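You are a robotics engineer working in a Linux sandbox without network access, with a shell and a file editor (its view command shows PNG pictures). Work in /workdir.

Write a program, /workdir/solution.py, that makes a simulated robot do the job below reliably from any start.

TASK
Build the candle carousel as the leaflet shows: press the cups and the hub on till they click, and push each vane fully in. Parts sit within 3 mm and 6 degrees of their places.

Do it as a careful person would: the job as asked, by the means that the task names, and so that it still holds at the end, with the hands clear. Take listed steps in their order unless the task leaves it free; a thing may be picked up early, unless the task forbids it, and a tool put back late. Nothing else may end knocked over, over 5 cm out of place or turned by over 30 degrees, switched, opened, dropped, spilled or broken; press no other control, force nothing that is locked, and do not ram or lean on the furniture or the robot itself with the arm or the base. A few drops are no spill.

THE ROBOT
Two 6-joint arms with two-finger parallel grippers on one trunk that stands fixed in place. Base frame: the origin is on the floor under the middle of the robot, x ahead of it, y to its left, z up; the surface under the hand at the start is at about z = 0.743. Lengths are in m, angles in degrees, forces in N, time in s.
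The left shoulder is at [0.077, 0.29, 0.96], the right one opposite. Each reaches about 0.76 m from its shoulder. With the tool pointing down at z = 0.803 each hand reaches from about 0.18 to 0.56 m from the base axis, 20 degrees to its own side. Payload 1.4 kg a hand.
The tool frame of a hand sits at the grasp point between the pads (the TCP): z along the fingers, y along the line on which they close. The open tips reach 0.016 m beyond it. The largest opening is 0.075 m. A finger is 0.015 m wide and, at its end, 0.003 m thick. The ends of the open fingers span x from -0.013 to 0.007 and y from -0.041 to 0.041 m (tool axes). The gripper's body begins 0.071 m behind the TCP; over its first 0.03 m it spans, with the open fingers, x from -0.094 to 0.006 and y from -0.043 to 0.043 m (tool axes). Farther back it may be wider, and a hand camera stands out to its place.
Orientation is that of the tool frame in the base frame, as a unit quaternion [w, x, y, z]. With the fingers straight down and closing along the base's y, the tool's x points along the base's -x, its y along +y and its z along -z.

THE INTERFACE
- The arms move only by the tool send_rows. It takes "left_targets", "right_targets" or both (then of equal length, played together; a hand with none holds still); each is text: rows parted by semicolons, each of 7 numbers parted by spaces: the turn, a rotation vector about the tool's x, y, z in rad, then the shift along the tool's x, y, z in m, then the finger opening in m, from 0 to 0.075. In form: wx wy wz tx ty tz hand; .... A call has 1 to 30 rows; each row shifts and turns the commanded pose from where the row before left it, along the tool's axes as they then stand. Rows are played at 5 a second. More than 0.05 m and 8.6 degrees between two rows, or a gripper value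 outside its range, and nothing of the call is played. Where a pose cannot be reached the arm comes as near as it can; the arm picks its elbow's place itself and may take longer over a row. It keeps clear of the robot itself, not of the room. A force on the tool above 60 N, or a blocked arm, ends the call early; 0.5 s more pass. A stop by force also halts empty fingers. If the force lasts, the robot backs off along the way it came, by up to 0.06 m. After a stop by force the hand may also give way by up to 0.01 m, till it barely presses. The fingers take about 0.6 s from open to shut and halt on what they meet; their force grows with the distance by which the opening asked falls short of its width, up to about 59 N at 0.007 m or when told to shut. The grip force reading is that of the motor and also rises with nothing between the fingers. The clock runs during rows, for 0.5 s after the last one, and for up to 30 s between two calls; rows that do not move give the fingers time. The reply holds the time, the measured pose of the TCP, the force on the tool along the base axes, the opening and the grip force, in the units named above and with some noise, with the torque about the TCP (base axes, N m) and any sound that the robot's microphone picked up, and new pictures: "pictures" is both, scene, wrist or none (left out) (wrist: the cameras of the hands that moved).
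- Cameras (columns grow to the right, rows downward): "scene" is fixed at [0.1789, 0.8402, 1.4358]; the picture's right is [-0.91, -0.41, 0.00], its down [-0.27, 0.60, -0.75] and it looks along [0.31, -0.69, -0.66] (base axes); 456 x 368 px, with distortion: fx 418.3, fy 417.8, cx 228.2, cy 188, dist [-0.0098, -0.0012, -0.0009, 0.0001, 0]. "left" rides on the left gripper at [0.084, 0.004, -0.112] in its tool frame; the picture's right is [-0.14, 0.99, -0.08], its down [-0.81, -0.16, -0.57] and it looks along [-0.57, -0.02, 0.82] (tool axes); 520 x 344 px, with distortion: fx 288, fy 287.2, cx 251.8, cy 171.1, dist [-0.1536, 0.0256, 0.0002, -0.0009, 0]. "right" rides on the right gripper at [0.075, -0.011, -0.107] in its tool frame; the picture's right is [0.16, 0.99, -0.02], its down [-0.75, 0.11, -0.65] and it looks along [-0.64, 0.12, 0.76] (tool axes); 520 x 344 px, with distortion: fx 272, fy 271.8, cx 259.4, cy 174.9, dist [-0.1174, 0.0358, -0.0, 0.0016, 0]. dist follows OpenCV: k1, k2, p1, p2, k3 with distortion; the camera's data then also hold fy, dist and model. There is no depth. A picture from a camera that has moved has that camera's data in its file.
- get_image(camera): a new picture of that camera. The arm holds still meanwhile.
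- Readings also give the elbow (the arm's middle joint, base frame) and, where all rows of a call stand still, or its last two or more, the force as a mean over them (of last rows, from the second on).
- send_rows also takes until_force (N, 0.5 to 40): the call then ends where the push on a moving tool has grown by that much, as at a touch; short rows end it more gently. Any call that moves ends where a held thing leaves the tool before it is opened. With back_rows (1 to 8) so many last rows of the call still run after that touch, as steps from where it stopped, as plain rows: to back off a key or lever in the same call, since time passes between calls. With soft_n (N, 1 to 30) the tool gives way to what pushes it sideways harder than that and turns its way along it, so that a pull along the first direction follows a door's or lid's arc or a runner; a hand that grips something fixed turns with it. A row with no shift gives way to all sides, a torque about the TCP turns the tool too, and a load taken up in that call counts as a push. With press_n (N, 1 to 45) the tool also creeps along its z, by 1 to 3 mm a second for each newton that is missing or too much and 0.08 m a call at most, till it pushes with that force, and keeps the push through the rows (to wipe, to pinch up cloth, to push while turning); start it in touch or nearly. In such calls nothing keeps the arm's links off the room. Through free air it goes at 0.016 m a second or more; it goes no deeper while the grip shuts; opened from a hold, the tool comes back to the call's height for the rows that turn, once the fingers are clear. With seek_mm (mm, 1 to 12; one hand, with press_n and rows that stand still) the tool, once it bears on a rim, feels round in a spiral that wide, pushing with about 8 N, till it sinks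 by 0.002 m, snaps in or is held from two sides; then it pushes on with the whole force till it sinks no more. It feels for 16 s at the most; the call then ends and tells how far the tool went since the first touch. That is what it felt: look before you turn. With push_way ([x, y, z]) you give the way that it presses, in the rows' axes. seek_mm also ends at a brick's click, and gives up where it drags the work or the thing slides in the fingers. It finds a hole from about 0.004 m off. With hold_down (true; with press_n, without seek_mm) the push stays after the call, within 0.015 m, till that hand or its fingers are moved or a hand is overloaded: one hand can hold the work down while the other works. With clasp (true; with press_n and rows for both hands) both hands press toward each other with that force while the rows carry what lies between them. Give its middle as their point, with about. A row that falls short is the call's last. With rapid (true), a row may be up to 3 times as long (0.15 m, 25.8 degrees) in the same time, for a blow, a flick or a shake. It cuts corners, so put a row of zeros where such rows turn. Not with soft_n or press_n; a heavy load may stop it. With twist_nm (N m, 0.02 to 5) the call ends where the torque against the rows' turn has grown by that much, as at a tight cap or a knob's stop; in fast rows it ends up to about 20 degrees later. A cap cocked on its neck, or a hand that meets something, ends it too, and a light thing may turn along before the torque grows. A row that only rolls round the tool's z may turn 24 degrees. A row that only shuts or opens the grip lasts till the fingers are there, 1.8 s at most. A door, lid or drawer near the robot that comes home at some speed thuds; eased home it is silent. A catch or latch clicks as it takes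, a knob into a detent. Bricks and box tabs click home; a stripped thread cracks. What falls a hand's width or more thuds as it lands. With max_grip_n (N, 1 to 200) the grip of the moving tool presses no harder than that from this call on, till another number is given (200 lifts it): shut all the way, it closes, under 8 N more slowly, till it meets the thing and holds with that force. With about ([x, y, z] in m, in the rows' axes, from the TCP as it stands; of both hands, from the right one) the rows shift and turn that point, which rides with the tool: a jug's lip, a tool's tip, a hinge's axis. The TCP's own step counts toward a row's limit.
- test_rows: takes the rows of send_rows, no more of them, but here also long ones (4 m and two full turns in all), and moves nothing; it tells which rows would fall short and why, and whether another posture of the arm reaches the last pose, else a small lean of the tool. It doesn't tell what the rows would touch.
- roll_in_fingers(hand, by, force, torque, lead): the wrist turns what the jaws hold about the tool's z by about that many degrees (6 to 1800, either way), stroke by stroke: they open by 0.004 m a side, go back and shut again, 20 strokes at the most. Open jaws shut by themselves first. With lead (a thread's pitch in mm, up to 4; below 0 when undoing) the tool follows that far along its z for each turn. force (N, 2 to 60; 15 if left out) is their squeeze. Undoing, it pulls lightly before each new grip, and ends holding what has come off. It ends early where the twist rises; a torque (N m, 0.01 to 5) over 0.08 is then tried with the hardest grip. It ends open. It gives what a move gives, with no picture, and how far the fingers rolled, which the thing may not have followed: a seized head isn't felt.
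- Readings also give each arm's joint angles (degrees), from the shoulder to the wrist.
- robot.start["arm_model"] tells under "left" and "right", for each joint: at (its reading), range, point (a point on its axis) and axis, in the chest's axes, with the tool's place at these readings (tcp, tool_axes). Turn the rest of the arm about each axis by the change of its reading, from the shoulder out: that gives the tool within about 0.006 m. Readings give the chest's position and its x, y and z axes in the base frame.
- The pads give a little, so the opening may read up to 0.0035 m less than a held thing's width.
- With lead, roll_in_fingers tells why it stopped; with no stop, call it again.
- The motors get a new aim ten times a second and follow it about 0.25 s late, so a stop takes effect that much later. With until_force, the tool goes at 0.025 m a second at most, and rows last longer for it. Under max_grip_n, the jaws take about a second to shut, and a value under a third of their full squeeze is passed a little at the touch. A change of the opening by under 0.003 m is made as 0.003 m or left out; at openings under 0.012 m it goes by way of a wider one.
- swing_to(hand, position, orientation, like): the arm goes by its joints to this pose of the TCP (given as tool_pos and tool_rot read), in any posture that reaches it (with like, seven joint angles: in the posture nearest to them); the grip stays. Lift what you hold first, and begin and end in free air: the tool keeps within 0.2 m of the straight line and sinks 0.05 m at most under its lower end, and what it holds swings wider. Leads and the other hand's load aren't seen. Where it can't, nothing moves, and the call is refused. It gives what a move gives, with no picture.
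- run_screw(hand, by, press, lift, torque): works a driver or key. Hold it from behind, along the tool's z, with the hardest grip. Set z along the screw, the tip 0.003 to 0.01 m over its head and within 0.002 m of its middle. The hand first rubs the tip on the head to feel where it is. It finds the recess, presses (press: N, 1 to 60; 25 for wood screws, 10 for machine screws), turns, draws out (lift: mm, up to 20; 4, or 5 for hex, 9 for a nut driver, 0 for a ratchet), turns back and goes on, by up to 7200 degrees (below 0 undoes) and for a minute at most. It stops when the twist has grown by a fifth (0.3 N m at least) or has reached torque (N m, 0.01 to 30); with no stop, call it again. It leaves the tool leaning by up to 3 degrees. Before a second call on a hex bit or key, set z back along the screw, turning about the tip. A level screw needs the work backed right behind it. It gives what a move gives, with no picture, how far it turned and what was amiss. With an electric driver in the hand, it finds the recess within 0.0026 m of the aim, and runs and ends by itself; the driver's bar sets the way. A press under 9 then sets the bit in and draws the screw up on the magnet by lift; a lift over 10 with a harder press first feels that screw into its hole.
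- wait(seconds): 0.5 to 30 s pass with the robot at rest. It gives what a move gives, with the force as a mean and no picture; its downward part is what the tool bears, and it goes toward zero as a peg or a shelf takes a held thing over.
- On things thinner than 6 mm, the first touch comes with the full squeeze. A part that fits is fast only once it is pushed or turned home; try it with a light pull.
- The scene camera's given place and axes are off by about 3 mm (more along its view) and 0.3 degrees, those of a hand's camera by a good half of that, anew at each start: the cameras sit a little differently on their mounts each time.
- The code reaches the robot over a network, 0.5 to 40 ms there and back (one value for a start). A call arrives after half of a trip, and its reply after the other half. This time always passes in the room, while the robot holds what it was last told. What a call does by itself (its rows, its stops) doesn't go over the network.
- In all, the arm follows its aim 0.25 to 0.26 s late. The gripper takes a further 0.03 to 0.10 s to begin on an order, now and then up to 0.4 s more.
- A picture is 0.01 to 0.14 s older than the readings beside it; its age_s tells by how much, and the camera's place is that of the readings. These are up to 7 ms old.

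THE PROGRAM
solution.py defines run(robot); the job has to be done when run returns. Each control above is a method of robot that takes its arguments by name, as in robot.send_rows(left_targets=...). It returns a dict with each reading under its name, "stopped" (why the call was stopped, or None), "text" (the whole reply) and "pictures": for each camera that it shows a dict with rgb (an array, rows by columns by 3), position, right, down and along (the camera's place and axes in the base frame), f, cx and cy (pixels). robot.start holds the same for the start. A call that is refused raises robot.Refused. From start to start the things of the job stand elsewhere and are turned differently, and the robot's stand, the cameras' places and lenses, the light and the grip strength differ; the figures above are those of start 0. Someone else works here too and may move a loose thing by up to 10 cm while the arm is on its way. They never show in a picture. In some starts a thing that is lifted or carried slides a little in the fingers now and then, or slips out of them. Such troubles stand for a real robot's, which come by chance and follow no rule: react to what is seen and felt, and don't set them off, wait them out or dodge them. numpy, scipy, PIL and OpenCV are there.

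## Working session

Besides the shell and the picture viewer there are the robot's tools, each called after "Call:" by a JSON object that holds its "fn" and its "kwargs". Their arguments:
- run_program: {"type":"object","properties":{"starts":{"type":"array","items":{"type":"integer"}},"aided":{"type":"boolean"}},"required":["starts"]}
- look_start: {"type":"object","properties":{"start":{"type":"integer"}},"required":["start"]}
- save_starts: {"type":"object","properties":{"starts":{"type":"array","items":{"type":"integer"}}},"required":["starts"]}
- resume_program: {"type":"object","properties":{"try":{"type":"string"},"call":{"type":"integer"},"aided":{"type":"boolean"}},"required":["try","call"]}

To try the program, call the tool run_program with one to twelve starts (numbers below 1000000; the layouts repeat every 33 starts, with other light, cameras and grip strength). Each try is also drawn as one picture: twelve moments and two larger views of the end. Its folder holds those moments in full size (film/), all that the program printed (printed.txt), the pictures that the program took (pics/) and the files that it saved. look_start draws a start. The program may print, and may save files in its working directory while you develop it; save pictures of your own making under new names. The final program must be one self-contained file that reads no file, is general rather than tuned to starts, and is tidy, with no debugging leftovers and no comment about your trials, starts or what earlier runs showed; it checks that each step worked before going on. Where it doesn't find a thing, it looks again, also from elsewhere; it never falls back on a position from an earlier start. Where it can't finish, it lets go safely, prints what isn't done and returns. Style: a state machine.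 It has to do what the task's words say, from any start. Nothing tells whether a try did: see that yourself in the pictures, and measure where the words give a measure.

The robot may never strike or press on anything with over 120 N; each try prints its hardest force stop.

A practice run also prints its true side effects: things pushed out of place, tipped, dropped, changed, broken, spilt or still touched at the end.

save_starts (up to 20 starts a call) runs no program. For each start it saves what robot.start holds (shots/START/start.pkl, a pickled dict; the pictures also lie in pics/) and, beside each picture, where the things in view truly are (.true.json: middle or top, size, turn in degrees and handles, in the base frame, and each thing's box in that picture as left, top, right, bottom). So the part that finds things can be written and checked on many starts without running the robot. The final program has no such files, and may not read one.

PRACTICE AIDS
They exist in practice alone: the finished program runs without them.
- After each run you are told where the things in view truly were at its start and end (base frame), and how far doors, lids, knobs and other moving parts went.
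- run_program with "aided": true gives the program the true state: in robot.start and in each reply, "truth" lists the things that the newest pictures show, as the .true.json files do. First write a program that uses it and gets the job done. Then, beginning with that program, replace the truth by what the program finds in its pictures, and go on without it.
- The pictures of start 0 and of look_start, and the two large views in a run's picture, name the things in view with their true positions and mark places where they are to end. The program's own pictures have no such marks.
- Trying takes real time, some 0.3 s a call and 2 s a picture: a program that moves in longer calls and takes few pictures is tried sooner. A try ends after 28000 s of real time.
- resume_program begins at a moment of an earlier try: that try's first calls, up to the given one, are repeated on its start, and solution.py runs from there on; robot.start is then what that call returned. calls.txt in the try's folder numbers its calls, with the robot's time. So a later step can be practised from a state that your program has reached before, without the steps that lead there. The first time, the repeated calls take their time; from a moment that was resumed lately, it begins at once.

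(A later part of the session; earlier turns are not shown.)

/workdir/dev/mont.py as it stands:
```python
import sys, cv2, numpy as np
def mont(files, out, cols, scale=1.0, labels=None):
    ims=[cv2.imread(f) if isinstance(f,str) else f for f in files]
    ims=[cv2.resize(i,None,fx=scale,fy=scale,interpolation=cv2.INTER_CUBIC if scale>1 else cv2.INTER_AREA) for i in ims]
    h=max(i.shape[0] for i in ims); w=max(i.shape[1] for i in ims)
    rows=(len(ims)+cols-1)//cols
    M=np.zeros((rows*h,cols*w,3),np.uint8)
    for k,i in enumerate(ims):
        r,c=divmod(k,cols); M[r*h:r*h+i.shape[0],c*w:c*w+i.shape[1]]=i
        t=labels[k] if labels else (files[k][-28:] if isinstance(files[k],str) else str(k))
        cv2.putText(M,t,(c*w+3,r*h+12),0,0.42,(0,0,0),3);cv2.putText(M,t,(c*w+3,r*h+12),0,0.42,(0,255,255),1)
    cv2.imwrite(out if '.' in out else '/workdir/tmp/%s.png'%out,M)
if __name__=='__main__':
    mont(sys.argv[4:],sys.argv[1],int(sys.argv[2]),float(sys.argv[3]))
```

Call:
{"fn": "run_program", "kwargs": {"starts": [203,223,224,221,204,218,227,230,211,212,205,228], "aided": true}}

```text
start 203: the program ran to its end; ended at 3260 s after 2277 calls; force stops 1, the hardest at 60 N; side effects: none; picture: runs/068_start203/film.png
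truly, at the start (base frame, m): carousel foot middle [0.666, 0.022, 0.774], turned 25.0 degrees; carousel spindle middle [0.661, -0.25, 0.835], turned -92.0 degrees; little fir middle [0.421, -0.122, 0.768], turned 179.0 degrees; little fir middle [0.596, 0.214, 0.768], turned -48.0 degrees; little fir middle [0.458, -0.05, 0.768], turned -172.0 degrees; red candle middle [0.36, 0.4, 0.771], turned 131.0 degrees; red candle middle [0.465, 0.597, 0.771], turned -156.0 degrees; red candle middle [0.364, 0.486, 0.771], turned 127.0 degrees; red candle middle [0.5, -0.296, 0.771], turned 120.0 degrees; fan vane middle [0.588, 0.471, 0.756], turned -103.0 degrees; fan vane middle [0.648, 0.457, 0.756], turned -103.0 degrees; fan vane middle [0.707, 0.443, 0.756], turned -103.0 degrees; fan vane middle [0.558, 0.343, 0.756], turned -103.0 degrees; fan vane middle [0.617, 0.329, 0.756], turned -103.0 degrees; fan vane middle [0.677, 0.315, 0.756], turned -103.0 degrees; candle cup middle [0.39, 0.145, 0.753], turned -165.0 degrees
truly, at the end (base frame, m): carousel foot middle [0.447, 0.087, 0.774], turned -27.0 degrees; carousel spindle middle [0.447, 0.087, 0.858], turned -103.0 degrees; little fir middle [0.474, 0.117, 0.799], turned 118.0 degrees; little fir middle [0.459, 0.049, 0.799], turned 103.0 degrees; little fir middle [0.407, 0.096, 0.799], turned -56.0 degrees; red candle middle [0.421, 0.167, 0.801], turned 110.0 degrees; red candle middle [0.473, 0.007, 0.801], turned 145.0 degrees; red candle middle [0.527, 0.113, 0.801], turned 69.0 degrees; red candle middle [0.367, 0.061, 0.801], turned 168.0 degrees; fan vane middle [0.445, 0.15, 0.951], turned 92.0 degrees; fan vane middle [0.391, 0.117, 0.951], turned 152.0 degrees; fan vane middle [0.393, 0.054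, 0.951], turned -148.0 degrees; fan vane middle [0.502, 0.058, 0.951], turned -28.0 degrees; fan vane middle [0.449, 0.024, 0.951], turned -88.0 degrees; fan vane middle [0.5, 0.121, 0.951], turned 32.0 degrees; candle cup middle [0.473, 0.007, 0.769], turned -132.0 degrees
A cup is fitted.
Setback in 'press': stopped in row 1 (left hand): the force on the tool passed its limit at 60 N (the readings are from after the stop); the commanded pose is now the measured one
A cup is fitted.
A cup is fitted.
A cup is fitted.
A candle is fitted.
A candle is fitted.
A candle is fitted.
A candle is fitted.
A spindle is fitted.
A fir is fitted.
A fir is fitted.
A fir is fitted.
Setback in 'roll_call': a fir is not where it was
A fir is fitted.
A hub is fitted.
A vane is fitted.
A vane is fitted.
A vane is fitted.
A vane is fitted.
A vane is fitted.
A vane is fitted.
The carousel is built.

start 223: the program ran to its end; ended at 2738 s after 1962 calls; force stops 1, the hardest at 60 N; side effects: none; picture: runs/068_start223/film.png
truly, at the start (base frame, m): carousel foot middle [0.628, -0.062, 0.775], turned -94.0 degrees; carousel spindle middle [0.654, -0.325, 0.836], turned 109.0 degrees; little fir middle [0.424, 0.224, 0.769], turned -72.0 degrees; little fir middle [0.516, -0.336, 0.769], turned -61.0 degrees; little fir middle [0.496, 0.144, 0.769], turned -87.0 degrees; red candle middle [0.482, 0.3, 0.772], turned -16.0 degrees; red candle middle [0.637, -0.214, 0.772], turned -23.0 degrees; red candle middle [0.36, -0.177, 0.772], turned 59.0 degrees; red candle middle [0.381, -0.493, 0.772], turned -126.0 degrees; fan vane middle [0.579, 0.297, 0.757], turned -96.0 degrees; fan vane middle [0.64, 0.291, 0.757], turned -96.0 degrees; fan vane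 middle [0.701, 0.284, 0.757], turned -96.0 degrees; fan vane middle [0.565, 0.172, 0.757], turned -96.0 degrees; fan vane middle [0.627, 0.166, 0.757], turned -96.0 degrees; fan vane middle [0.688, 0.159, 0.757], turned -96.0 degrees; candle cup middle [0.403, -0.294, 0.753], turned -23.0 degrees
truly, at the end (base frame, m): carousel foot middle [0.437, -0.082, 0.775], turned -60.0 degrees; carousel spindle middle [0.436, -0.082, 0.859], turned -69.0 degrees; little fir middle [0.467, -0.108, 0.8], turned 58.0 degrees; little fir middle [0.443, -0.042, 0.8], turned 50.0 degrees; little fir middle [0.399, -0.096, 0.8], turned -12.0 degrees; red candle middle [0.355, -0.061, 0.802], turned -60.0 degrees; red candle middle [0.518, -0.104, 0.802], turned -8.0 degrees; red candle middle [0.458, -0.001, 0.802], turned 72.0 degrees; fan vane middle [0.498, -0.077, 0.952], turned 5.0 degrees; fan vane middle [0.375, -0.087, 0.952], turned -175.0 degrees; fan vane middle [0.401, -0.031, 0.952], turned 125.0 degrees; fan vane middle [0.472, -0.133, 0.952], turned -55.0 degrees; fan vane middle [0.41, -0.138, 0.952], turned -115.0 degrees; fan vane middle [0.463, -0.026, 0.952], turned 65.0 degrees; candle cup middle [0.355, -0.06, 0.77], turned 23.0 degrees; candle cup middle [0.415, -0.164, 0.77], turned 105.0 degrees
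A cup is fitted.
Setback in 'press': stopped in row 3 (right hand): the force on the tool passed its limit at 60 N (the readings are from after the stop); the commanded pose is now the measured one
A cup is fitted.
A cup is fitted.
A cup is fitted.
A candle is fitted.
A candle is fitted.
A candle is fitted.
A candle is fitted.
The spindle did not go home; trying again.
A spindle is fitted.
A fir is fitted.
A fir is fitted.
A fir is fitted.
A hub is fitted.
A vane is fitted.
A vane is fitted.
Setback in 'review': a vane is not where it was
Setback in 'inspect': a vane is not where it was
The vane did not go home; trying again.
A vane is fitted.
A vane is fitted.
A vane is fitted.
Setback in 'review': a vane is not where it was
A vane is fitted.
The carousel is built.

start 224: the program ran to its end; ended at 3746 s after 2639 calls; force stops 1, the hardest at 60 N; side effects: none; picture: runs/068_start224/film.png
truly, at the start (base frame, m): carousel foot middle [0.639, 0.017, 0.779], turned -87.0 degrees; carousel spindle middle [0.724, -0.241, 0.85], turned 138.0 degrees; little fir middle [0.434, -0.096, 0.773], turned -75.0 degrees; little fir middle [0.479, -0.364, 0.773], turned -34.0 degrees; little fir middle [0.463, 0.365, 0.773], turned 165.0 degrees; red candle middle [0.574, -0.204, 0.776], turned -113.0 degrees; red candle middle [0.42, 0.017, 0.776], turned -113.0 degrees; red candle middle [0.435, -0.163, 0.776], turned -140.0 degrees; red candle middle [0.529, -0.172, 0.776], turned -60.0 degrees; fan vane middle [0.623, 0.402, 0.755], turned -113.0 degrees; fan vane middle [0.678, 0.38, 0.755], turned -113.0 degrees; fan vane middle [0.732, 0.357, 0.755], turned -113.0 degrees; fan vane middle [0.574, 0.285, 0.755], turned -113.0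 degrees; fan vane middle [0.629, 0.263, 0.755], turned -113.0 degrees; fan vane middle [0.683, 0.24, 0.755], turned -113.0 degrees; candle cup middle [0.502, -0.091, 0.755], turned -120.0 degrees
truly, at the end (base frame, m): carousel foot middle [0.491, -0.032, 0.779], turned 121.0 degrees; carousel spindle middle [0.491, -0.032, 0.876], turned -20.0 degrees; little fir middle [0.537, -0.024, 0.809], turned 133.0 degrees; little fir middle [0.461, 0.003, 0.809], turned -94.0 degrees; little fir middle [0.476, -0.076, 0.809], turned -107.0 degrees; red candle middle [0.516, 0.062, 0.811], turned -84.0 degrees; red candle middle [0.397, -0.008, 0.811], turned -116.0 degrees; red candle middle [0.467, -0.125, 0.811], turned -125.0 degrees; red candle middle [0.586, -0.055, 0.811], turned -43.0 degrees; fan vane middle [0.445, -0.089, 0.984], turned -129.0 degrees; fan vane middle [0.42, -0.02, 0.984], turned 171.0 degrees; fan vane middle [0.465, 0.036, 0.984], turned 111.0 degrees; fan vane middle [0.563, -0.043, 0.984], turned -9.0 degrees; fan vane middle [0.517, -0.1, 0.984], turned -69.0 degrees; fan vane middle [0.537, 0.024, 0.984], turned 51.0 degrees; candle cup middle [0.586, -0.056, 0.774], turned 59.0 degrees
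A cup is fitted.
A cup is fitted.
A cup is fitted.
Setback in 'press': stopped in row 7 (right hand): the force on the tool passed its limit at 60 N (the readings are from after the stop); the commanded pose is now the measured one
A cup is fitted.
A candle is fitted.
A candle is fitted.
A candle is fitted.
A candle is fitted.
A spindle is fitted.
A fir is fitted.
A fir is fitted.
A fir is fitted.
A hub is fitted.
A vane is fitted.
A vane is fitted.
A vane is fitted.
A vane is fitted.
Setback in 'approach': a vane is not where it was
A vane is fitted.
A vane is fitted.
The carousel is built.

start 221: the program ran to its end; ended at 2737 s after 1950 calls; force stops 1, the hardest at 60 N; side effects: none; picture: runs/068_start221/film.png
truly, at the start (base frame, m): carousel foot middle [0.549, 0.023, 0.777], turned -88.0 degrees; carousel spindle middle [0.629, -0.233, 0.843], turned -159.0 degrees; little fir middle [0.453, 0.531, 0.771], turned -173.0 degrees; little fir middle [0.355, -0.147, 0.771], turned 169.0 degrees; little fir middle [0.418, 0.415, 0.771], turned 157.0 degrees; red candle middle [0.737, 0.007, 0.774], turned -28.0 degrees; red candle middle [0.457, -0.151, 0.774], turned 21.0 degrees; red candle middle [0.356, -0.219, 0.774], turned 82.0 degrees; red candle middle [0.402, 0.563, 0.774], turned 90.0 degrees; fan vane middle [0.545, 0.37, 0.756], turned -82.0 degrees; fan vane middle [0.603, 0.378, 0.756], turned -82.0 degrees; fan vane middle [0.661, 0.386, 0.756], turned -82.0 degrees; fan vane middle [0.562, 0.243, 0.756], turned -82.0 degrees; fan vane middle [0.62, 0.251, 0.756], turned -82.0 degrees; fan vane middle [0.678, 0.258, 0.756], turned -82.0 degrees; candle cup middle [0.335, 0.043, 0.754], turned 174.0 degrees
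truly, at the end (base frame, m): carousel foot middle [0.411, -0.018, 0.777], turned -52.0 degrees; carousel spindle middle [0.411, -0.018, 0.867], turned 109.0 degrees; little fir middle [0.452, -0.004, 0.804], turned -29.0 degrees; little fir middle [0.379, 0.009, 0.804], turned 65.0 degrees; little fir middle [0.403, -0.061, 0.804], turned 11.0 degrees; red candle middle [0.422, 0.071, 0.806], turned -3.0 degrees; red candle middle [0.4, -0.108, 0.806], turned 29.0 degrees; red candle middle [0.321, -0.007, 0.806], turned 121.0 degrees; red candle middle [0.501, -0.029, 0.806], turned 22.0 degrees; fan vane middle [0.397, -0.084, 0.968], turned -103.0 degrees; fan vane middle [0.347, -0.039, 0.968], turned -163.0 degrees; fan vane middle [0.362, 0.027, 0.968], turned 137.0 degrees; fan vane middle [0.475, 0.002, 0.968], turned 17.0 degrees; fan vane middle [0.426, 0.047, 0.968], turned 77.0 degrees; fan vane middle [0.46, -0.064, 0.968], turned -43.0 degrees; candle cup middle [0.4, -0.108, 0.772], turned 139.0 degrees
Setback in 'approach': a foot is not where it was
A cup is fitted.
Setback in 'press': stopped in row 3 (right hand): the force on the tool passed its limit at 60 N (the readings are from after the stop); the commanded pose is now the measured one
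A cup is fitted.
A cup is fitted.
A cup is fitted.
A candle is fitted.
A candle is fitted.
A candle is fitted.
A candle is fitted.
A spindle is fitted.
A fir is fitted.
A fir is fitted.
A fir is fitted.
Setback in 'lift': stopped in row 6 (left hand): the held thing left the tool; the commanded pose is now the measured one
A hub is fitted.
A vane is fitted.
A vane is fitted.
A vane is fitted.
A vane is fitted.
A vane is fitted.
A vane is fitted.
The carousel is built.

start 204: the program ran to its end; ended at 3275 s after 2233 calls; force stops 2, the hardest at 61 N; side effects: none; picture: runs/068_start204/film.png
truly, at the start (base frame, m): carousel foot middle [0.574, -0.13, 0.777], turned -102.0 degrees; carousel spindle middle [0.715, -0.39, 0.844], turned 179.0 degrees; little fir middle [0.362, 0.156, 0.771], turned -105.0 degrees; little fir middle [0.372, -0.408, 0.771], turned -55.0 degrees; little fir middle [0.387, 0.343, 0.771], turned 80.0 degrees; red candle middle [0.529, -0.334, 0.774], turned -158.0 degrees; red candle middle [0.377, 0.206, 0.774], turned -50.0 degrees; red candle middle [0.504, -0.414, 0.774], turned 113.0 degrees; red candle middle [0.349, -0.522, 0.774], turned 63.0 degrees; fan vane middle [0.571, 0.263, 0.756], turned -104.0 degrees; fan vane middle [0.634, 0.247, 0.756], turned -104.0 degrees; fan vane middle [0.696, 0.231, 0.756], turned -104.0 degrees; fan vane middle [0.54, 0.144, 0.756], turned -104.0 degrees; fan vane middle [0.603, 0.128, 0.756], turned -104.0 degrees; fan vane middle [0.665, 0.112, 0.756], turned -104.0 degrees; candle cup middle [0.391, -0.042, 0.754], turned -62.0 degrees
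truly, at the end (base frame, m): carousel foot middle [0.401, -0.12, 0.777], turned 26.0 degrees; carousel spindle middle [0.401, -0.12, 0.868], turned -53.0 degrees; little fir middle [0.396, -0.077, 0.805], turned 98.0 degrees; little fir middle [0.441, -0.136, 0.805], turned 175.0 degrees; little fir middle [0.367, -0.146, 0.805], turned 87.0 degrees; red candle middle [0.43, -0.034, 0.807], turned -117.0 degrees; red candle middle [0.487, -0.149, 0.807], turned -100.0 degrees; red candle middle [0.315, -0.09, 0.807], turned 168.0 degrees; red candle middle [0.372, -0.206, 0.807], turned 118.0 degrees; fan vane middle [0.409, -0.053, 0.969], turned 83.0 degrees; fan vane middle [0.347, -0.08, 0.969], turned 143.0 degrees; fan vane middle [0.339, -0.146, 0.969], turned -157.0 degrees; fan vane middle [0.455, -0.16, 0.969], turned -37.0 degrees; fan vane middle [0.393, -0.187, 0.969], turned -97.0 degrees; fan vane middle [0.464, -0.093, 0.969], turned 23.0 degrees; candle cup middle [0.43, -0.033, 0.772], turned -157.0 degrees
Setback in 'press': stopped in row 3 (right hand): the force on the tool passed its limit at 61 N (the readings are from after the stop); the commanded pose is now the measured one
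A cup is fitted.
Setback in 'press': stopped in row 3 (right hand): the force on the tool passed its limit at 60 N (the readings are from after the stop); the commanded pose is now the measured one
A cup is fitted.
A cup is fitted.
A cup is fitted.
A candle is fitted.
A candle is fitted.
A candle is fitted.
A candle is fitted.
A spindle is fitted.
A fir is fitted.
A fir is fitted.
A fir is fitted.
A hub is fitted.
A vane is fitted.
A vane is fitted.
A vane is fitted.
A vane is fitted.
A vane is fitted.
A vane is fitted.
The carousel is built.

start 218: the program ran to its end; ended at 2633 s after 1900 calls; force stops 2, the hardest at 69 N; side effects: none; picture: runs/068_start218/film.png
truly, at the start (base frame, m): carousel foot middle [0.553, -0.076, 0.773], turned -85.0 degrees; carousel spindle middle [0.669, -0.313, 0.84], turned 6.0 degrees; little fir middle [0.394, -0.415, 0.767], turned 61.0 degrees; little fir middle [0.539, 0.475, 0.767], turned -159.0 degrees; little fir middle [0.535, -0.286, 0.767], turned 172.0 degrees; red candle middle [0.574, -0.417, 0.77], turned 115.0 degrees; red candle middle [0.35, -0.38, 0.77], turned 67.0 degrees; red candle middle [0.363, 0.061, 0.77], turned 166.0 degrees; red candle middle [0.438, 0.374, 0.77], turned 141.0 degrees; fan vane middle [0.557, 0.268, 0.752], turned -94.0 degrees; fan vane middle [0.624, 0.263, 0.752], turned -94.0 degrees; fan vane middle [0.692, 0.258, 0.752], turned -94.0 degrees; fan vane middle [0.547, 0.13, 0.752], turned -94.0 degrees; fan vane middle [0.614, 0.125, 0.752], turned -94.0 degrees; fan vane middle [0.682, 0.121, 0.752], turned -94.0 degrees; candle cup middle [0.439, -0.287, 0.75], turned 150.0 degrees
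truly, at the end (base frame, m): carousel foot middle [0.418, -0.128, 0.773], turned -64.0 degrees; carousel spindle middle [0.418, -0.127, 0.864], turned -69.0 degrees; little fir middle [0.377, -0.143, 0.801], turned 67.0 degrees; little fir middle [0.452, -0.154, 0.801], turned -3.0 degrees; little fir middle [0.425, -0.085, 0.801], turned 102.0 degrees; red candle middle [0.388, -0.214, 0.803], turned 140.0 degrees; red candle middle [0.448, -0.042, 0.803], turned 122.0 degrees; red candle middle [0.504, -0.158, 0.803], turned 134.0 degrees; red candle middle [0.332, -0.097, 0.803], turned 78.0 degrees; fan vane middle [0.424, -0.194, 0.965], turned -85.0 degrees; fan vane middle [0.362, -0.166, 0.965], turned -145.0 degrees; fan vane middle [0.357, -0.099, 0.965], turned 155.0 degrees; fan vane middle [0.474, -0.089, 0.965], turned 35.0 degrees; fan vane middle [0.412, -0.06, 0.965], turned 95.0 degrees; fan vane middle [0.479, -0.156, 0.965], turned -25.0 degrees; candle cup middle [0.332, -0.098, 0.768], turned -170.0 degrees
Setback in 'press': stopped in row 3 (right hand): the force on the tool passed its limit at 69 N (the readings are from after the stop); the commanded pose is now the measured one
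A cup is fitted.
Setback in 'press': stopped in row 2 (right hand): the force on the tool passed its limit at 60 N (the readings are from after the stop); the commanded pose is now the measured one
A cup is fitted.
A cup is fitted.
A cup is fitted.
A candle is fitted.
A candle is fitted.
A candle is fitted.
A candle is fitted.
A spindle is fitted.
A fir is fitted.
A fir is fitted.
A fir is fitted.
A hub is fitted.
A vane is fitted.
A vane is fitted.
A vane is fitted.
A vane is fitted.
A vane is fitted.
A vane is fitted.
The carousel is built.

start 227: the program ran to its end; ended at 2754 s after 1999 calls; force stops 0; side effects: none; picture: runs/068_start227/film.png
truly, at the start (base frame, m): carousel foot middle [0.561, -0.119, 0.771], turned -104.0 degrees; carousel spindle middle [0.612, -0.408, 0.841], turned -43.0 degrees; little fir middle [0.462, -0.236, 0.764], turned -42.0 degrees; little fir middle [0.394, -0.131, 0.764], turned 144.0 degrees; little fir middle [0.376, 0.179, 0.764], turned 169.0 degrees; red candle middle [0.625, -0.28, 0.767], turned -163.0 degrees; red candle middle [0.391, 0.229, 0.767], turned 15.0 degrees; red candle middle [0.714, -0.184, 0.767], turned 67.0 degrees; red candle middle [0.386, -0.235, 0.767], turned 88.0 degrees; fan vane middle [0.546, 0.23, 0.748], turned -94.0 degrees; fan vane middle [0.608, 0.225, 0.748], turned -94.0 degrees; fan vane middle [0.671, 0.221, 0.748], turned -94.0 degrees; fan vane middle [0.535, 0.099, 0.748], turned -94.0 degrees; fan vane middle [0.598, 0.094, 0.748], turned -94.0 degrees; fan vane middle [0.661, 0.089, 0.748], turned -94.0 degrees; candle cup middle [0.387, -0.035, 0.746], turned -145.0 degrees
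truly, at the end (base frame, m): carousel foot middle [0.404, -0.192, 0.771], turned -73.0 degrees; carousel spindle middle [0.404, -0.192, 0.867], turned 123.0 degrees; little fir middle [0.363, -0.172, 0.8], turned 128.0 degrees; little fir middle [0.443, -0.167, 0.8], turned -76.0 degrees; little fir middle [0.407, -0.238, 0.8], turned -50.0 degrees; red candle middle [0.319, -0.147, 0.802], turned -133.0 degrees; red candle middle [0.449, -0.106, 0.802], turned -11.0 degrees; red candle middle [0.49, -0.237, 0.802], turned 37.0 degrees; red candle middle [0.36, -0.278, 0.802], turned 75.0 degrees; fan vane middle [0.387, -0.262, 0.974], turned -104.0 degrees; fan vane middle [0.336, -0.212, 0.974], turned -164.0 degrees; fan vane middle [0.353, -0.143, 0.974], turned 136.0 degrees; fan vane middle [0.455, -0.242, 0.974], turned -44.0 degrees; fan vane middle [0.473, -0.173, 0.974], turned 16.0 degrees; fan vane middle [0.422, -0.123, 0.974], turned 76.0 degrees; candle cup middle [0.319, -0.148, 0.765], turned -159.0 degrees
A cup is fitted.
A cup is fitted.
A cup is fitted.
Setback in 'approach': the hand does not get to the cup
A cup is fitted.
A candle is fitted.
A candle is fitted.
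A candle is fitted.
A candle is fitted.
A spindle is fitted.
A fir is fitted.
A fir is fitted.
A fir is fitted.
A hub is fitted.
A vane is fitted.
Setback in 'lift': stopped in row 4 (right hand): the held thing left the tool; the commanded pose is now the measured one
A vane is fitted.
A vane is fitted.
Setback in 'lift': stopped in row 5 (left hand): the held thing left the tool; the commanded pose is now the measured one
A vane is fitted.
The vane did not go home; trying again.
A vane is fitted.
A vane is fitted.
The carousel is built.

start 230: the program ran to its end; ended at 2661 s after 1871 calls; force stops 0; side effects: none; picture: runs/068_start230/film.png
truly, at the start (base frame, m): carousel foot middle [0.509, -0.121, 0.784], turned -94.0 degrees; carousel spindle middle [0.515, -0.37, 0.85], turned 132.0 degrees; little fir middle [0.328, -0.322, 0.778], turned 15.0 degrees; little fir middle [0.329, -0.041, 0.778], turned -61.0 degrees; little fir middle [0.669, -0.064, 0.778], turned -147.0 degrees; red candle middle [0.384, 0.307, 0.781], turned -22.0 degrees; red candle middle [0.349, 0.001, 0.781], turned 171.0 degrees; red candle middle [0.422, -0.376, 0.781], turned 88.0 degrees; red candle middle [0.436, 0.273, 0.781], turned -170.0 degrees; fan vane middle [0.555, 0.271, 0.764], turned -87.0 degrees; fan vane middle [0.615, 0.274, 0.764], turned -87.0 degrees; fan vane middle [0.676, 0.277, 0.764], turned -87.0 degrees; fan vane middle [0.562, 0.131, 0.764], turned -87.0 degrees; fan vane middle [0.622, 0.134, 0.764], turned -87.0 degrees; fan vane middle [0.683, 0.137, 0.764], turned -87.0 degrees; candle cup middle [0.369, -0.23, 0.762], turned -25.0 degrees
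truly, at the end (base frame, m): carousel foot middle [0.44, -0.101, 0.784], turned -66.0 degrees; carousel spindle middle [0.44, -0.101, 0.873], turned 157.0 degrees; little fir middle [0.457, -0.061, 0.811], turned -36.0 degrees; little fir middle [0.466, -0.135, 0.811], turned 143.0 degrees; little fir middle [0.398, -0.106, 0.811], turned -169.0 degrees; red candle middle [0.472, -0.017, 0.813], turned -60.0 degrees; red candle middle [0.356, -0.069, 0.813], turned 167.0 degrees; red candle middle [0.523, -0.133, 0.813], turned 128.0 degrees; red candle middle [0.407, -0.184, 0.813], turned 143.0 degrees; fan vane middle [0.432, -0.167, 0.973], turned -97.0 degrees; fan vane middle [0.379, -0.127, 0.973], turned -157.0 degrees; fan vane middle [0.387, -0.061, 0.973], turned 143.0 degrees; fan vane middle [0.448, -0.035, 0.973], turned 83.0 degrees; fan vane middle [0.5, -0.075, 0.973], turned 23.0 degrees; fan vane middle [0.493, -0.141, 0.973], turned -37.0 degrees; candle cup middle [0.523, -0.133, 0.779], turned 58.0 degrees
A cup is fitted.
A cup is fitted.
A cup is fitted.
A cup is fitted.
A candle is fitted.
A candle is fitted.
A candle is fitted.
A candle is fitted.
Setback in 'carry': stopped in row 9 (right hand): the held thing left the tool; the commanded pose is now the measured one
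A spindle is fitted.
A fir is fitted.
A fir is fitted.
A fir is fitted.
A hub is fitted.
A vane is fitted.
A vane is fitted.
A vane is fitted.
The vane did not go home; trying again.
A vane is fitted.
A vane is fitted.
A vane is fitted.
The carousel is built.

start 211: the program ran to its end; ended at 2449 s after 1789 calls; force stops 1, the hardest at 60 N; side effects: none; picture: runs/068_start211/film.png
truly, at the start (base frame, m): carousel foot middle [0.499, 0.039, 0.786], turned -111.0 degrees; carousel spindle middle [0.641, -0.181, 0.85], turned 171.0 degrees; little fir middle [0.374, -0.419, 0.78], turned -78.0 degrees; little fir middle [0.394, 0.381, 0.78], turned 0.0 degrees; little fir middle [0.72, -0.029, 0.78], turned 8.0 degrees; red candle middle [0.385, 0.422, 0.783], turned 36.0 degrees; red candle middle [0.392, -0.291, 0.783], turned 77.0 degrees; red candle middle [0.512, -0.284, 0.783], turned -166.0 degrees; red candle middle [0.364, 0.125, 0.783], turned -145.0 degrees; fan vane middle [0.555, 0.369, 0.766], turned -81.0 degrees; fan vane middle [0.618, 0.379, 0.766], turned -81.0 degrees; fan vane middle [0.68, 0.388, 0.766], turned -81.0 degrees; fan vane middle [0.576, 0.24, 0.766], turned -81.0 degrees; fan vane middle [0.638, 0.249, 0.766], turned -81.0 degrees; fan vane middle [0.7, 0.259, 0.766], turned -81.0 degrees; candle cup middle [0.407, -0.175, 0.763], turned 126.0 degrees
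truly, at the end (base frame, m): carousel foot middle [0.412, 0.0, 0.786], turned 140.0 degrees; carousel spindle middle [0.412, 0.0, 0.874], turned 126.0 degrees; little fir middle [0.373, 0.018, 0.812], turned -58.0 degrees; little fir middle [0.446, 0.025, 0.812], turned -145.0 degrees; little fir middle [0.416, -0.041, 0.812], turned -62.0 degrees; red candle middle [0.42, -0.088, 0.814], turned -79.0 degrees; red candle middle [0.5, 0.009, 0.814], turned 112.0 degrees; red candle middle [0.404, 0.088, 0.814], turned -118.0 degrees; red candle middle [0.324, -0.008, 0.814], turned -170.0 degrees; fan vane middle [0.4, -0.063, 0.972], turned -101.0 degrees; fan vane middle [0.35, -0.021, 0.972], turned -161.0 degrees; fan vane middle [0.362, 0.043, 0.972], turned 139.0 degrees; fan vane middle [0.424, 0.064, 0.972], turned 79.0 degrees; fan vane middle [0.473, 0.022, 0.972], turned 19.0 degrees; fan vane middle [0.461, -0.042, 0.972], turned -41.0 degrees; candle cup middle [0.324, -0.008, 0.781], turned 56.0 degrees
Setback in 'press': stopped in row 8 (right hand): the force on the tool passed its limit at 60 N (the readings are from after the stop); the commanded pose is now the measured one
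A cup is fitted.
A cup is fitted.
A cup is fitted.
A cup is fitted.
A candle is fitted.
A candle is fitted.
A candle is fitted.
A candle is fitted.
A spindle is fitted.
A fir is fitted.
A fir is fitted.
A fir is fitted.
A hub is fitted.
A vane is fitted.
A vane is fitted.
The vane did not go home; trying again.
A vane is fitted.
A vane is fitted.
A vane is fitted.
A vane is fitted.
The carousel is built.

start 212: the program ran to its end; ended at 1576 s after 1044 calls; force stops 0; side effects: none; picture: runs/068_start212/film.png
truly, at the start (base frame, m): carousel foot middle [0.604, -0.062, 0.786], turned -77.0 degrees; carousel spindle middle [0.691, -0.323, 0.852], turned -147.0 degrees; little fir middle [0.759, -0.059, 0.78], turned -105.0 degrees; little fir middle [0.616, -0.21, 0.78], turned -113.0 degrees; little fir middle [0.434, 0.397, 0.78], turned -129.0 degrees; red candle middle [0.398, 0.35, 0.783], turned 94.0 degrees; red candle middle [0.523, -0.27, 0.783], turned -116.0 degrees; red candle middle [0.485, 0.434, 0.783], turned -20.0 degrees; red candle middle [0.501, -0.238, 0.783], turned 39.0 degrees; fan vane middle [0.512, 0.335, 0.765], turned -87.0 degrees; fan vane middle [0.579, 0.339, 0.765], turned -87.0 degrees; fan vane middle [0.646, 0.343, 0.765], turned -87.0 degrees; fan vane middle [0.519, 0.205, 0.765], turned -87.0 degrees; fan vane middle [0.586, 0.209, 0.765], turned -87.0 degrees; fan vane middle [0.653, 0.213, 0.765], turned -87.0 degrees; candle cup middle [0.394, -0.168, 0.763], turned 135.0 degrees
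truly, at the end (base frame, m): carousel foot middle [0.427, -0.085, 0.786], turned -59.0 degrees; carousel spindle middle [0.427, -0.084, 0.876], turned -164.0 degrees; little fir middle [0.759, -0.059, 0.78], turned -105.0 degrees; little fir middle [0.398, -0.115, 0.813], turned -112.0 degrees; little fir middle [0.415, -0.043, 0.813], turned 112.0 degrees; red candle middle [0.339, -0.064, 0.816], turned 35.0 degrees; red candle middle [0.515, -0.106, 0.815], turned -101.0 degrees; red candle middle [0.448, 0.004, 0.815], turned -80.0 degrees; red candle middle [0.406, -0.173, 0.815], turned 85.0 degrees; fan vane middle [0.512, 0.335, 0.765], turned -87.0 degrees; fan vane middle [0.579, 0.339, 0.765], turned -87.0 degrees; fan vane middle [0.646, 0.343, 0.765], turned -87.0 degrees; fan vane middle [0.519, 0.205, 0.765], turned -87.0 degrees; fan vane middle [0.586, 0.209, 0.765], turned -87.0 degrees; fan vane middle [0.653, 0.213, 0.765], turned -87.0 degrees; candle cup middle [0.448, 0.004, 0.781], turned 137.0 degrees
A cup is fitted.
A cup is fitted.
A cup is fitted.
A cup is fitted.
A candle is fitted.
A candle is fitted.
A candle is fitted.
A candle is fitted.
A spindle is fitted.
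A fir is fitted.
A fir is fitted.
Setback in 'choose': no way to fit a fir
Setback in 'choose': no way to fit a fir
Setback in 'choose': no way to fit a fir
Setback in 'choose': no way to fit a fir
Setback in 'choose': no way to fit a fir
Setback in 'choose': no way to fit a fir
Setback in 'choose': no way to fit a fir
Setback in 'choose': no way to fit a fir
Setback in 'choose': no way to fit a fir
Setback in 'choose': no way to fit a fir
Not done: 1 x fir not fitted, 1 x hub not fitted, 6 x vane not fitted.

start 205: the program ran to its end; ended at 2455 s after 1810 calls; force stops 0; side effects: none; picture: runs/068_start205/film.png
truly, at the start (base frame, m): carousel foot middle [0.471, 0.018, 0.767], turned -75.0 degrees; carousel spindle middle [0.524, -0.269, 0.829], turned -46.0 degrees; little fir middle [0.498, -0.163, 0.761], turned 50.0 degrees; little fir middle [0.378, -0.345, 0.761], turned -170.0 degrees; little fir middle [0.326, 0.527, 0.761], turned 172.0 degrees; red candle middle [0.327, -0.41, 0.764], turned -50.0 degrees; red candle middle [0.388, 0.47, 0.764], turned -146.0 degrees; red candle middle [0.607, -0.053, 0.764], turned 76.0 degrees; red candle middle [0.646, 0.476, 0.764], turned -123.0 degrees; fan vane middle [0.452, 0.338, 0.748], turned -81.0 degrees; fan vane middle [0.51, 0.347, 0.748], turned -81.0 degrees; fan vane middle [0.568, 0.356, 0.748], turned -81.0 degrees; fan vane middle [0.473, 0.205, 0.748], turned -81.0 degrees; fan vane middle [0.531, 0.214, 0.748], turned -81.0 degrees; fan vane middle [0.59, 0.224, 0.748], turned -81.0 degrees; candle cup middle [0.217, -0.313, 0.745], turned 142.0 degrees
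truly, at the end (base frame, m): carousel foot middle [0.357, -0.048, 0.767], turned -52.0 degrees; carousel spindle middle [0.357, -0.048, 0.851], turned 139.0 degrees; little fir middle [0.318, -0.041, 0.792], turned 145.0 degrees; little fir middle [0.384, -0.018, 0.792], turned 121.0 degrees; little fir middle [0.371, -0.087, 0.792], turned -171.0 degrees; red candle middle [0.367, 0.036, 0.794], turned 33.0 degrees; red candle middle [0.348, -0.133, 0.794], turned 134.0 degrees; red candle middle [0.441, -0.058, 0.794], turned 68.0 degrees; red candle middle [0.273, -0.038, 0.795], turned 139.0 degrees; fan vane middle [0.306, -0.084, 0.946], turned -145.0 degrees; fan vane middle [0.363, -0.112, 0.946], turned -85.0 degrees; fan vane middle [0.3, -0.022, 0.946], turned 155.0 degrees; fan vane middle [0.414, -0.075, 0.946], turned -25.0 degrees; fan vane middle [0.409, -0.012, 0.946], turned 35.0 degrees; fan vane middle [0.352, 0.015, 0.946], turned 95.0 degrees; candle cup middle [0.442, -0.058, 0.762], turned 136.0 degrees
A cup is fitted.
A cup is fitted.
A cup is fitted.
A cup is fitted.
A candle is fitted.
A candle is fitted.
A candle is fitted.
A candle is fitted.
A spindle is fitted.
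A fir is fitted.
A fir is fitted.
A fir is fitted.
A hub is fitted.
A vane is fitted.
A vane is fitted.
A vane is fitted.
A vane is fitted.
A vane is fitted.
A vane is fitted.
The carousel is built.

start 228: the program ran to its end; ended at 4030 s after 2757 calls; force stops 0; side effects: none; picture: runs/068_start228/film.png
truly, at the start (base frame, m): carousel foot middle [0.525, -0.086, 0.77], turned -82.0 degrees; carousel spindle middle [0.552, -0.309, 0.838], turned -100.0 degrees; little fir middle [0.444, -0.303, 0.764], turned -62.0 degrees; little fir middle [0.377, 0.298, 0.764], turned 162.0 degrees; little fir middle [0.632, 0.355, 0.764], turned 163.0 degrees; red candle middle [0.346, -0.269, 0.767], turned 148.0 degrees; red candle middle [0.331, -0.175, 0.767], turned 26.0 degrees; red candle middle [0.377, -0.09, 0.767], turned -5.0 degrees; red candle middle [0.457, -0.24, 0.767], turned -40.0 degrees; fan vane middle [0.535, 0.236, 0.747], turned -93.0 degrees; fan vane middle [0.595, 0.233, 0.747], turned -93.0 degrees; fan vane middle [0.654, 0.23, 0.747], turned -93.0 degrees; fan vane middle [0.528, 0.109, 0.747], turned -93.0 degrees; fan vane middle [0.588, 0.106, 0.747], turned -93.0 degrees; fan vane middle [0.648, 0.103, 0.747], turned -93.0 degrees; candle cup middle [0.353, -0.355, 0.746], turned -120.0 degrees
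truly, at the end (base frame, m): carousel foot middle [0.398, -0.141, 0.77], turned -64.0 degrees; carousel spindle middle [0.398, -0.141, 0.863], turned 119.0 degrees; little fir middle [0.436, -0.119, 0.798], turned 178.0 degrees; little fir middle [0.359, -0.118, 0.798], turned 46.0 degrees; little fir middle [0.398, -0.185, 0.798], turned -88.0 degrees; red candle middle [0.486, -0.172, 0.8], turned 98.0 degrees; red candle middle [0.428, -0.053, 0.8], turned 7.0 degrees; red candle middle [0.31, -0.111, 0.8], turned -16.0 degrees; fan vane middle [0.379, -0.209, 0.966], turned -105.0 degrees; fan vane middle [0.349, -0.092, 0.967], turned 135.0 degrees; fan vane middle [0.33, -0.159, 0.967], turned -165.0 degrees; fan vane middle [0.466, -0.123, 0.966], turned 15.0 degrees; fan vane middle [0.447, -0.19, 0.967], turned -45.0 degrees; fan vane middle [0.416, -0.073, 0.966], turned 75.0 degrees; candle cup middle [0.31, -0.111, 0.765], turned -64.0 degrees; candle cup middle [0.428, -0.053, 0.765], turned -159.0 degrees
A cup is fitted.
A cup is fitted.
A cup is fitted.
Setback in 'sight': a hub is not where it was
A cup is fitted.
A candle is fitted.
A candle is fitted.
A candle is fitted.
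A candle is fitted.
A spindle is fitted.
A fir is fitted.
A fir is fitted.
A fir is fitted.
A hub is fitted.
A vane is fitted.
A vane is fitted.
A vane is fitted.
Setback in 'lift': stopped in row 4 (left hand): the held thing left the tool; the commanded pose is now the measured one
A vane is fitted.
Setback in 'align': left hand out of reach, approached as far as the arm can
A vane is fitted.
A vane is fitted.
The carousel is built.
```

```bash
cd /workdir && for r in runs/068_*; do echo $r $(grep -c PRODS $r/dev.txt) $(grep "true vanes" $r/dev.txt | tail -1) "|" $(grep "^  audit" $r/dev.txt | tail -1); done; grep -n "JOB\|##" runs/068_start212/dev.txt | head -40
```

```text
runs/068_start203 7 true vanes t3176 -148:2.5 -88:2.7 -28:1.7 32:2.0 92:1.7 152:2.3 | audit t3208 c2261 [3. 3.3 3. 3.4 3.1 2.9][ -27.6 -87.6 32.4 92.4 152.4 -147.6]
runs/068_start204 12 true vanes t3192 -157:1.5 -97:1.9 -37:1.6 23:2.8 83:1.6 144:1.3 | audit t3225 c2217 [2.6 2.3 3. 2.8 3.7 2.5][ 83.4 143.4 -156.6 -96.6 23.4 -36.6]
runs/068_start205 4 true vanes t2369 -145:0.7 -85:2.1 -25:0.9 35:1.5 95:1.9 155:1.3 | audit t2404 c1794 [2.3 3.5 3.4 1.5 2.8 2.5][ 155. -85. 95. -145. 35. -25.]
runs/068_start211 1 true vanes t2357 -161:1.6 -101:0.7 -41:1.1 19:1.0 79:0.9 139:1.7 | audit t2393 c1771 [2.1 2.3 2.3 2.5 2.3 2.5][-160.5 139.5 -40.5 79.5 -100.5 19.5]
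runs/068_start212 0 |
runs/068_start218 5 true vanes t2551 -146:2.1 -85:0.9 -25:1.5 35:2.1 95:1.9 155:1.5 | audit t2581 c1884 [2.9 2.1 2.3 2.3 1.9 3.1][-144.9 -24.9 95.1 155.1 -84.9 35.1]
runs/068_start221 4 true vanes t2654 -162:2.0 -102:1.5 -43:1.1 18:1.5 77:1.8 137:1.7 | audit t2686 c1934 [2.8 2.2 2.1 2.5 2.6 2.5][-101.9 -161.9 138.1 -41.9 78.1 18.1]
runs/068_start223 1 true vanes t2649 -175:0.6 -115:0.9 -55:1.1 5:0.6 65:0.9 125:1.1 | audit t2686 c1946 [2.1 1.9 1.7 2.6 2. 1.8][ -55.1 -175.1 -115.1 4.9 64.9 124.9]
runs/068_start224 17 true vanes t3654 -129:3.1 -69:2.4 -9:2.1 51:1.6 111:2.2 171:1.7 | audit t3687 c2620 [3.7 4.1 3.5 4.2 3.8 3.6][ -9. -129. 171. -69. 51. 111.]
runs/068_start227 4 true vanes t2672 -164:1.4 -104:1.9 -44:1.1 16:1.8 76:2.3 136:1.8 | audit t2706 c1982 [3. 2. 2.5 2.5 2.9 2.8][ -44. 76. -164. 136. 16. -104.]
runs/068_start228 19 true vanes t3942 -165:2.7 -105:3.3 -45:2.3 15:3.3 75:3.0 135:1.7 | audit t3976 c2741 [3.4 3.1 4. 3.4 3.6 3.9][ 135. -45. 75. 15. -165. -105.]
runs/068_start230 1 true vanes t2569 -157:1.5 -97:1.8 -37:1.7 23:0.6 83:1.6 143:1.5 | audit t2603 c1853 [2.5 2.8 2.2 2.2 2.2 2.1][ -96.4 -36.4 23.6 143.6 -156.4 83.6]
2:choose t103 c88 JOB carry right cup [373.4 -80.2 750.3] -> [ 460.  -430.   752.6] pitch 0 cost 0.0
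19:choose t156 c117 JOB carry right cup [ 394.9 -167.1  749.8] -> [ 530.  -360.   752.6] pitch 29 cost 0.0
44:choose t195 c146 JOB slide right foot [603.6 -61.5 752.6] -> [430.  -80.  752.6] turn 18 pitch 29 cost 0.0
55:choose t236 c175 JOB carry right cup [ 459.9 -429.6  750.5] -> [340.2 -57.5 768.6] pitch 0 cost 0.0
88:## A cup is fitted.
90:choose t307 c233 JOB carry right cup [ 438.6 -325.1  749.5] -> [ 403.3 -167.1  768. ] pitch 0 cost 0.0
123:## A cup is fitted.
125:choose t372 c288 JOB carry right cup [ 388.  -527.8  749.2] -> [ 514.3 -105.2  768.4] pitch 0 cost 0.0
156:## A cup is fitted.
158:choose t438 c345 JOB carry right cup [ 530.1 -359.8  751.5] -> [449.2   4.7 769.1] pitch 0 cost 0.1
191:## A cup is fitted.
193:choose t507 c410 JOB carry left candle [486.3 433.8 749.8] -> [448.1   6.  782.8] pitch 29 cost 0.0
232:## A candle is fitted.
234:choose t565 c460 JOB carry left candle [399.  349.6 749.4] -> [338.9 -61.2 782.9] pitch 29 cost 0.0
275:## A candle is fitted.
277:choose t628 c520 JOB carry right candle [ 502.7 -237.5  749.3] -> [ 404.7 -171.5  782.7] pitch 29 cost 0.1
316:## A candle is fitted.
318:choose t683 c571 JOB carry right candle [ 524.8 -269.3  749.4] -> [ 514.8 -105.4  783.2] pitch 29 cost 0.0
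357:## A candle is fitted.
359:choose t734 c619 JOB carry right spindle [ 687.7 -321.9  752.9] -> [428.4 -83.8 775.2] pitch 45 cost 0.2
397:## A spindle is fitted.
399:choose t799 c680 JOB twirl left spindle [427.3 -83.4 775.3] -> [427.3 -83.4 775.3] turn -15 pitch 29 cost 0.0
409:choose t837 c699 JOB carry left fir [434.  396.7 751.7] -> [395.2 -55.  784.1] pitch 45 cost 0.2
449:## A fir is fitted.
451:choose t899 c752 JOB twirl left spindle [426.9 -84.2 773.5] -> [426.9 -84.2 773.5] turn -30 pitch 29 cost 0.0
461:choose t934 c771 JOB carry right fir [ 616.5 -209.   752.4] -> [ 397.7 -116.1  783.8] pitch 45 cost 0.2
501:## A fir is fitted.
503:## Setback in 'choose': no way to fit a fir
506:## Setback in 'choose': no way to fit a fir
509:## Setback in 'choose': no way to fit a fir
512:## Setback in 'choose': no way to fit a fir
515:## Setback in 'choose': no way to fit a fir
518:## Setback in 'choose': no way to fit a fir
521:## Setback in 'choose': no way to fit a fir
524:## Setback in 'choose': no way to fit a fir
527:## Setback in 'choose': no way to fit a fir
530:## Setback in 'choose': no way to fit a fir
535:## Not done: 1 x fir not fitted, 1 x hub not fitted, 6 x vane not fitted.
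```

```bash
cd /workdir && cat dev/pj.py; sed -n 1,80p dev/lib.py
```

```text
from lib import *
import re
def tell(j):
    T=j.part.pose@j.grip.tool; G=j.goal.pose if j.manner=='carry' else j.goal[1] if j.manner=='rake' else j.goal
    return '%s %s %s %s -> %s tilt %.0f pitch %.0f cost %.1f width %.0f'%(j.manner,j.arm.side,j.part.kind,(j.part.place*1000).round(),(G[:3,3]*1000).round(),tilt_of(G)/DEG,np.arccos(-T[2,2])/DEG,j.grip.cost,j.grip.width*1000)
def plan(B,P,kind):
    for A in B.arms: B.rest(A)
    for _ in range(6):
        t=time.time(); j=B.dare(P.next_job,kind)
        print('   ',j and tell(j),'daring',B.daring,'%.0fs'%(time.time()-t),flush=True)
        if not j or j.manner=='carry' and j.goal.base: break
        j.part.pose=j.goal.pose if j.manner=='carry' else j.goal[1] if j.manner=='rake' else j.goal; j.part.shifts+=j.manner=='carry'
if __name__=='__main__':
  for run,pat in zip(sys.argv[1::2],sys.argv[2::2]):
    l=[l for l in open(f'/workdir/runs/{run}/dev.txt') if 'JOB' in l and pat in l.split('->')[0]][0]; c=int(re.search(r' c(\d+)',l)[1])
    B,P=state_bench(run,c); print(run,c); plan(B,P,B.next_kind())
import glob, pickle, sys, time, json
for f in sorted(glob.glob('/workdir/src/*.py')): exec(compile(open(f).read(), f, 'exec'))
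from mont import mont
np.set_printoptions(precision=2, suppress=True, linewidth=200)
class FakeArm: pass
def read_tool(r, side):
    q = r[side + '_tool_rot']; return pose(r[side + '_tool_pos'], Rotation.from_quat(q[1:] + q[:1]).as_rotvec())
def old_views(run, cals, tags=('cal',)):
    V = []; prev = {s: np.zeros(6) for s in SIDES}
    for tag, side, cp, cR, r in pickle.load(open(f'/workdir/runs/{run}/log.pkl', 'rb')):
        if side is None or side + '_tool_pos' not in r: continue
        a = FakeArm(); a.read_tool = read_tool(r, side); a.angles = posture_for(side, a.read_tool)[0]; a.play = np.clip((a.angles - prev[side]) / 0.005, -1, 1); prev[side] = a.angles
        if tag in tags and r['pictures']:
            a.width = r[side + '_gripper_width']; a.calibration = cals[side]
            v = View(r['pictures'][side], a); v.truth = r.get('truth'); v.side = side; V.append(v)
    return V
def truth(s): return json.load(open(f'/workdir/shots/{s}/pics/000_scene.true.json'))['things']
def plane_image(v, origin, right, up, x0, x1, y0, y1, res, grid=None):
    X, Y = np.meshgrid(np.arange(x0, x1, res), np.arange(y1, y0, -res))
    uv = v.project(origin + X[..., None] * right + Y[..., None] * up).astype(np.float32)
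    im = cv2.remap(v.rgb, uv, None, cv2.INTER_CUBIC)[..., ::-1].copy()
    if grid:
        for x in np.arange(np.ceil(x0 / grid), x1 / grid):
            for y in np.arange(np.ceil(y0 / grid), y1 / grid):
                cv2.circle(im, (int(round((x * grid - x0) / res)), int(round((y1 - y * grid) / res))), 2 if x == 0 or y == 0 else 1, (255, 255, 0) if (x % 2 == 0 and y % 2 == 0) else (255, 0, 0), -1)
    return im
def overlay(v, parts, others=(), crop=None, zoom=3, size=None):
    im = cv2.resize(v.rgb[..., ::-1], None, fx=zoom, fy=zoom, interpolation=cv2.INTER_CUBIC); allp = []
    for p in parts:
        px = outline_of(p, v, [*parts, *others])[1]; allp.append(px)
        for q in (px + 0.5) * zoom - 0.5: cv2.circle(im, tuple(np.round(q * 16).astype(int)), 14, (255, 255, 0), -1, cv2.LINE_AA, 4)
    if crop and len(allp[0]):
        a = np.maximum(allp[0].min(0) - crop, 0).astype(int) * zoom; b = (allp[0].max(0) + crop).astype(int) * zoom; im = im[a[1]:b[1], a[0]:b[0]]
    if size: s = min(size[0] / im.shape[1], size[1] / im.shape[0]); im = cv2.resize(im, None, fx=s, fy=s, interpolation=cv2.INTER_AREA if s < 1 else cv2.INTER_CUBIC)
    return im[::-1, ::-1].copy()
def load_cals(s):
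    cal = pickle.load(open('/workdir/tmp/cal2.pkl', 'rb')); cals = {k: Calibration(k) for k in SIDES}
    for k in SIDES: cals[k].adopt(cal[s][k])
    return cals
def load(run):
    D = pickle.load(open(f'/workdir/runs/{run}/dev.pkl', 'rb')); cals = {k: Calibration(k) for k in SIDES}
    for k in SIDES: cals[k].adopt(D['cals'][k])
    class Lazy(dict):
        def __len__(s): return len(D['views'])
        def __missing__(s, i):
            v = View.__new__(View); v.__dict__.update(D['views'][i]); v.calibration = cals[v.side]
            v.colour = np.sqrt(cv2.GaussianBlur(v.rgb.astype(np.float32) ** 2, (0, 0), 0.7)); v.locate(); v.free = v._beside_hand(); s[i] = v; return v
    D['calibrations'] = cals
    return Lazy(), D
class FakeRobot:
    class Refused(Exception): pass
    def __init__(self, s):
        self.start = pickle.load(open(f'/workdir/shots/{s}/start.pkl', 'rb')); self.T = {k: read_tool(self.start, k) for k in SIDES}; self.w = {k: .075 for k in SIDES}; self.rows = 0
    def reply(self):
        r = dict(self.start)
        for k, T in self.T.items():
            x, y, z, w = Rotation.from_matrix(T[:3, :3]).as_quat(); r[k + '_tool_pos'] = list(T[:3, 3]); r[k + '_tool_rot'] = [w, x, y, z]; r[k + '_gripper_width'] = self.w[k]
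        return r
    def swing_to(self, **k): return self.reply()
    def send_rows(self, **a):
        for k in SIDES:
            for row in a.get(k + '_targets', '').split(';'):
                if row: v = np.array(row.split(), float); self.T[k] = self.T[k] @ pose(v[3:6], v[:3]); self.w[k] = v[6]; self.rows += 1
        return self.reply()
def fake_bench(s):
    S = pickle.load(open(f'/workdir/tmp/scene{s}.pkl', 'rb')); B = Bench(FakeRobot(s))
    for A in B.arms: A.calibration.adopt(S['cals'][A.side])
    B.parts = [Part(*p) for p in S['parts']]; B.foot = B.parts[0]; B.unseen_height = 0; B.table = B.parts[0].place[2]; B.scale = B.parts[0].scale
    for A in B.arms: B.rest(A)
    return B
def scene(run):
    s = int(run.split('start')[1]); V, D = load(run); S = pickle.load(open(f'/workdir/tmp/scene{s}.pkl', 'rb'))
    for k in SIDES: D['calibrations'][k].adopt(S['cals'][k])
    return [V[i] for i in range(min(len(V), 28))], [Part(*p) for p in S['parts']], S
class Run:
    """Views of a run made with dev/hook.py: R[i] is a View with .parts as believed before it was taken."""
    def __init__(s, run):
        s.dir = f'/workdir/runs/{run}'; s.meta = []; f = open(s.dir + '/views.pkl', 'rb')
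        while True:
            try: s.meta.append(pickle.load(f))
```

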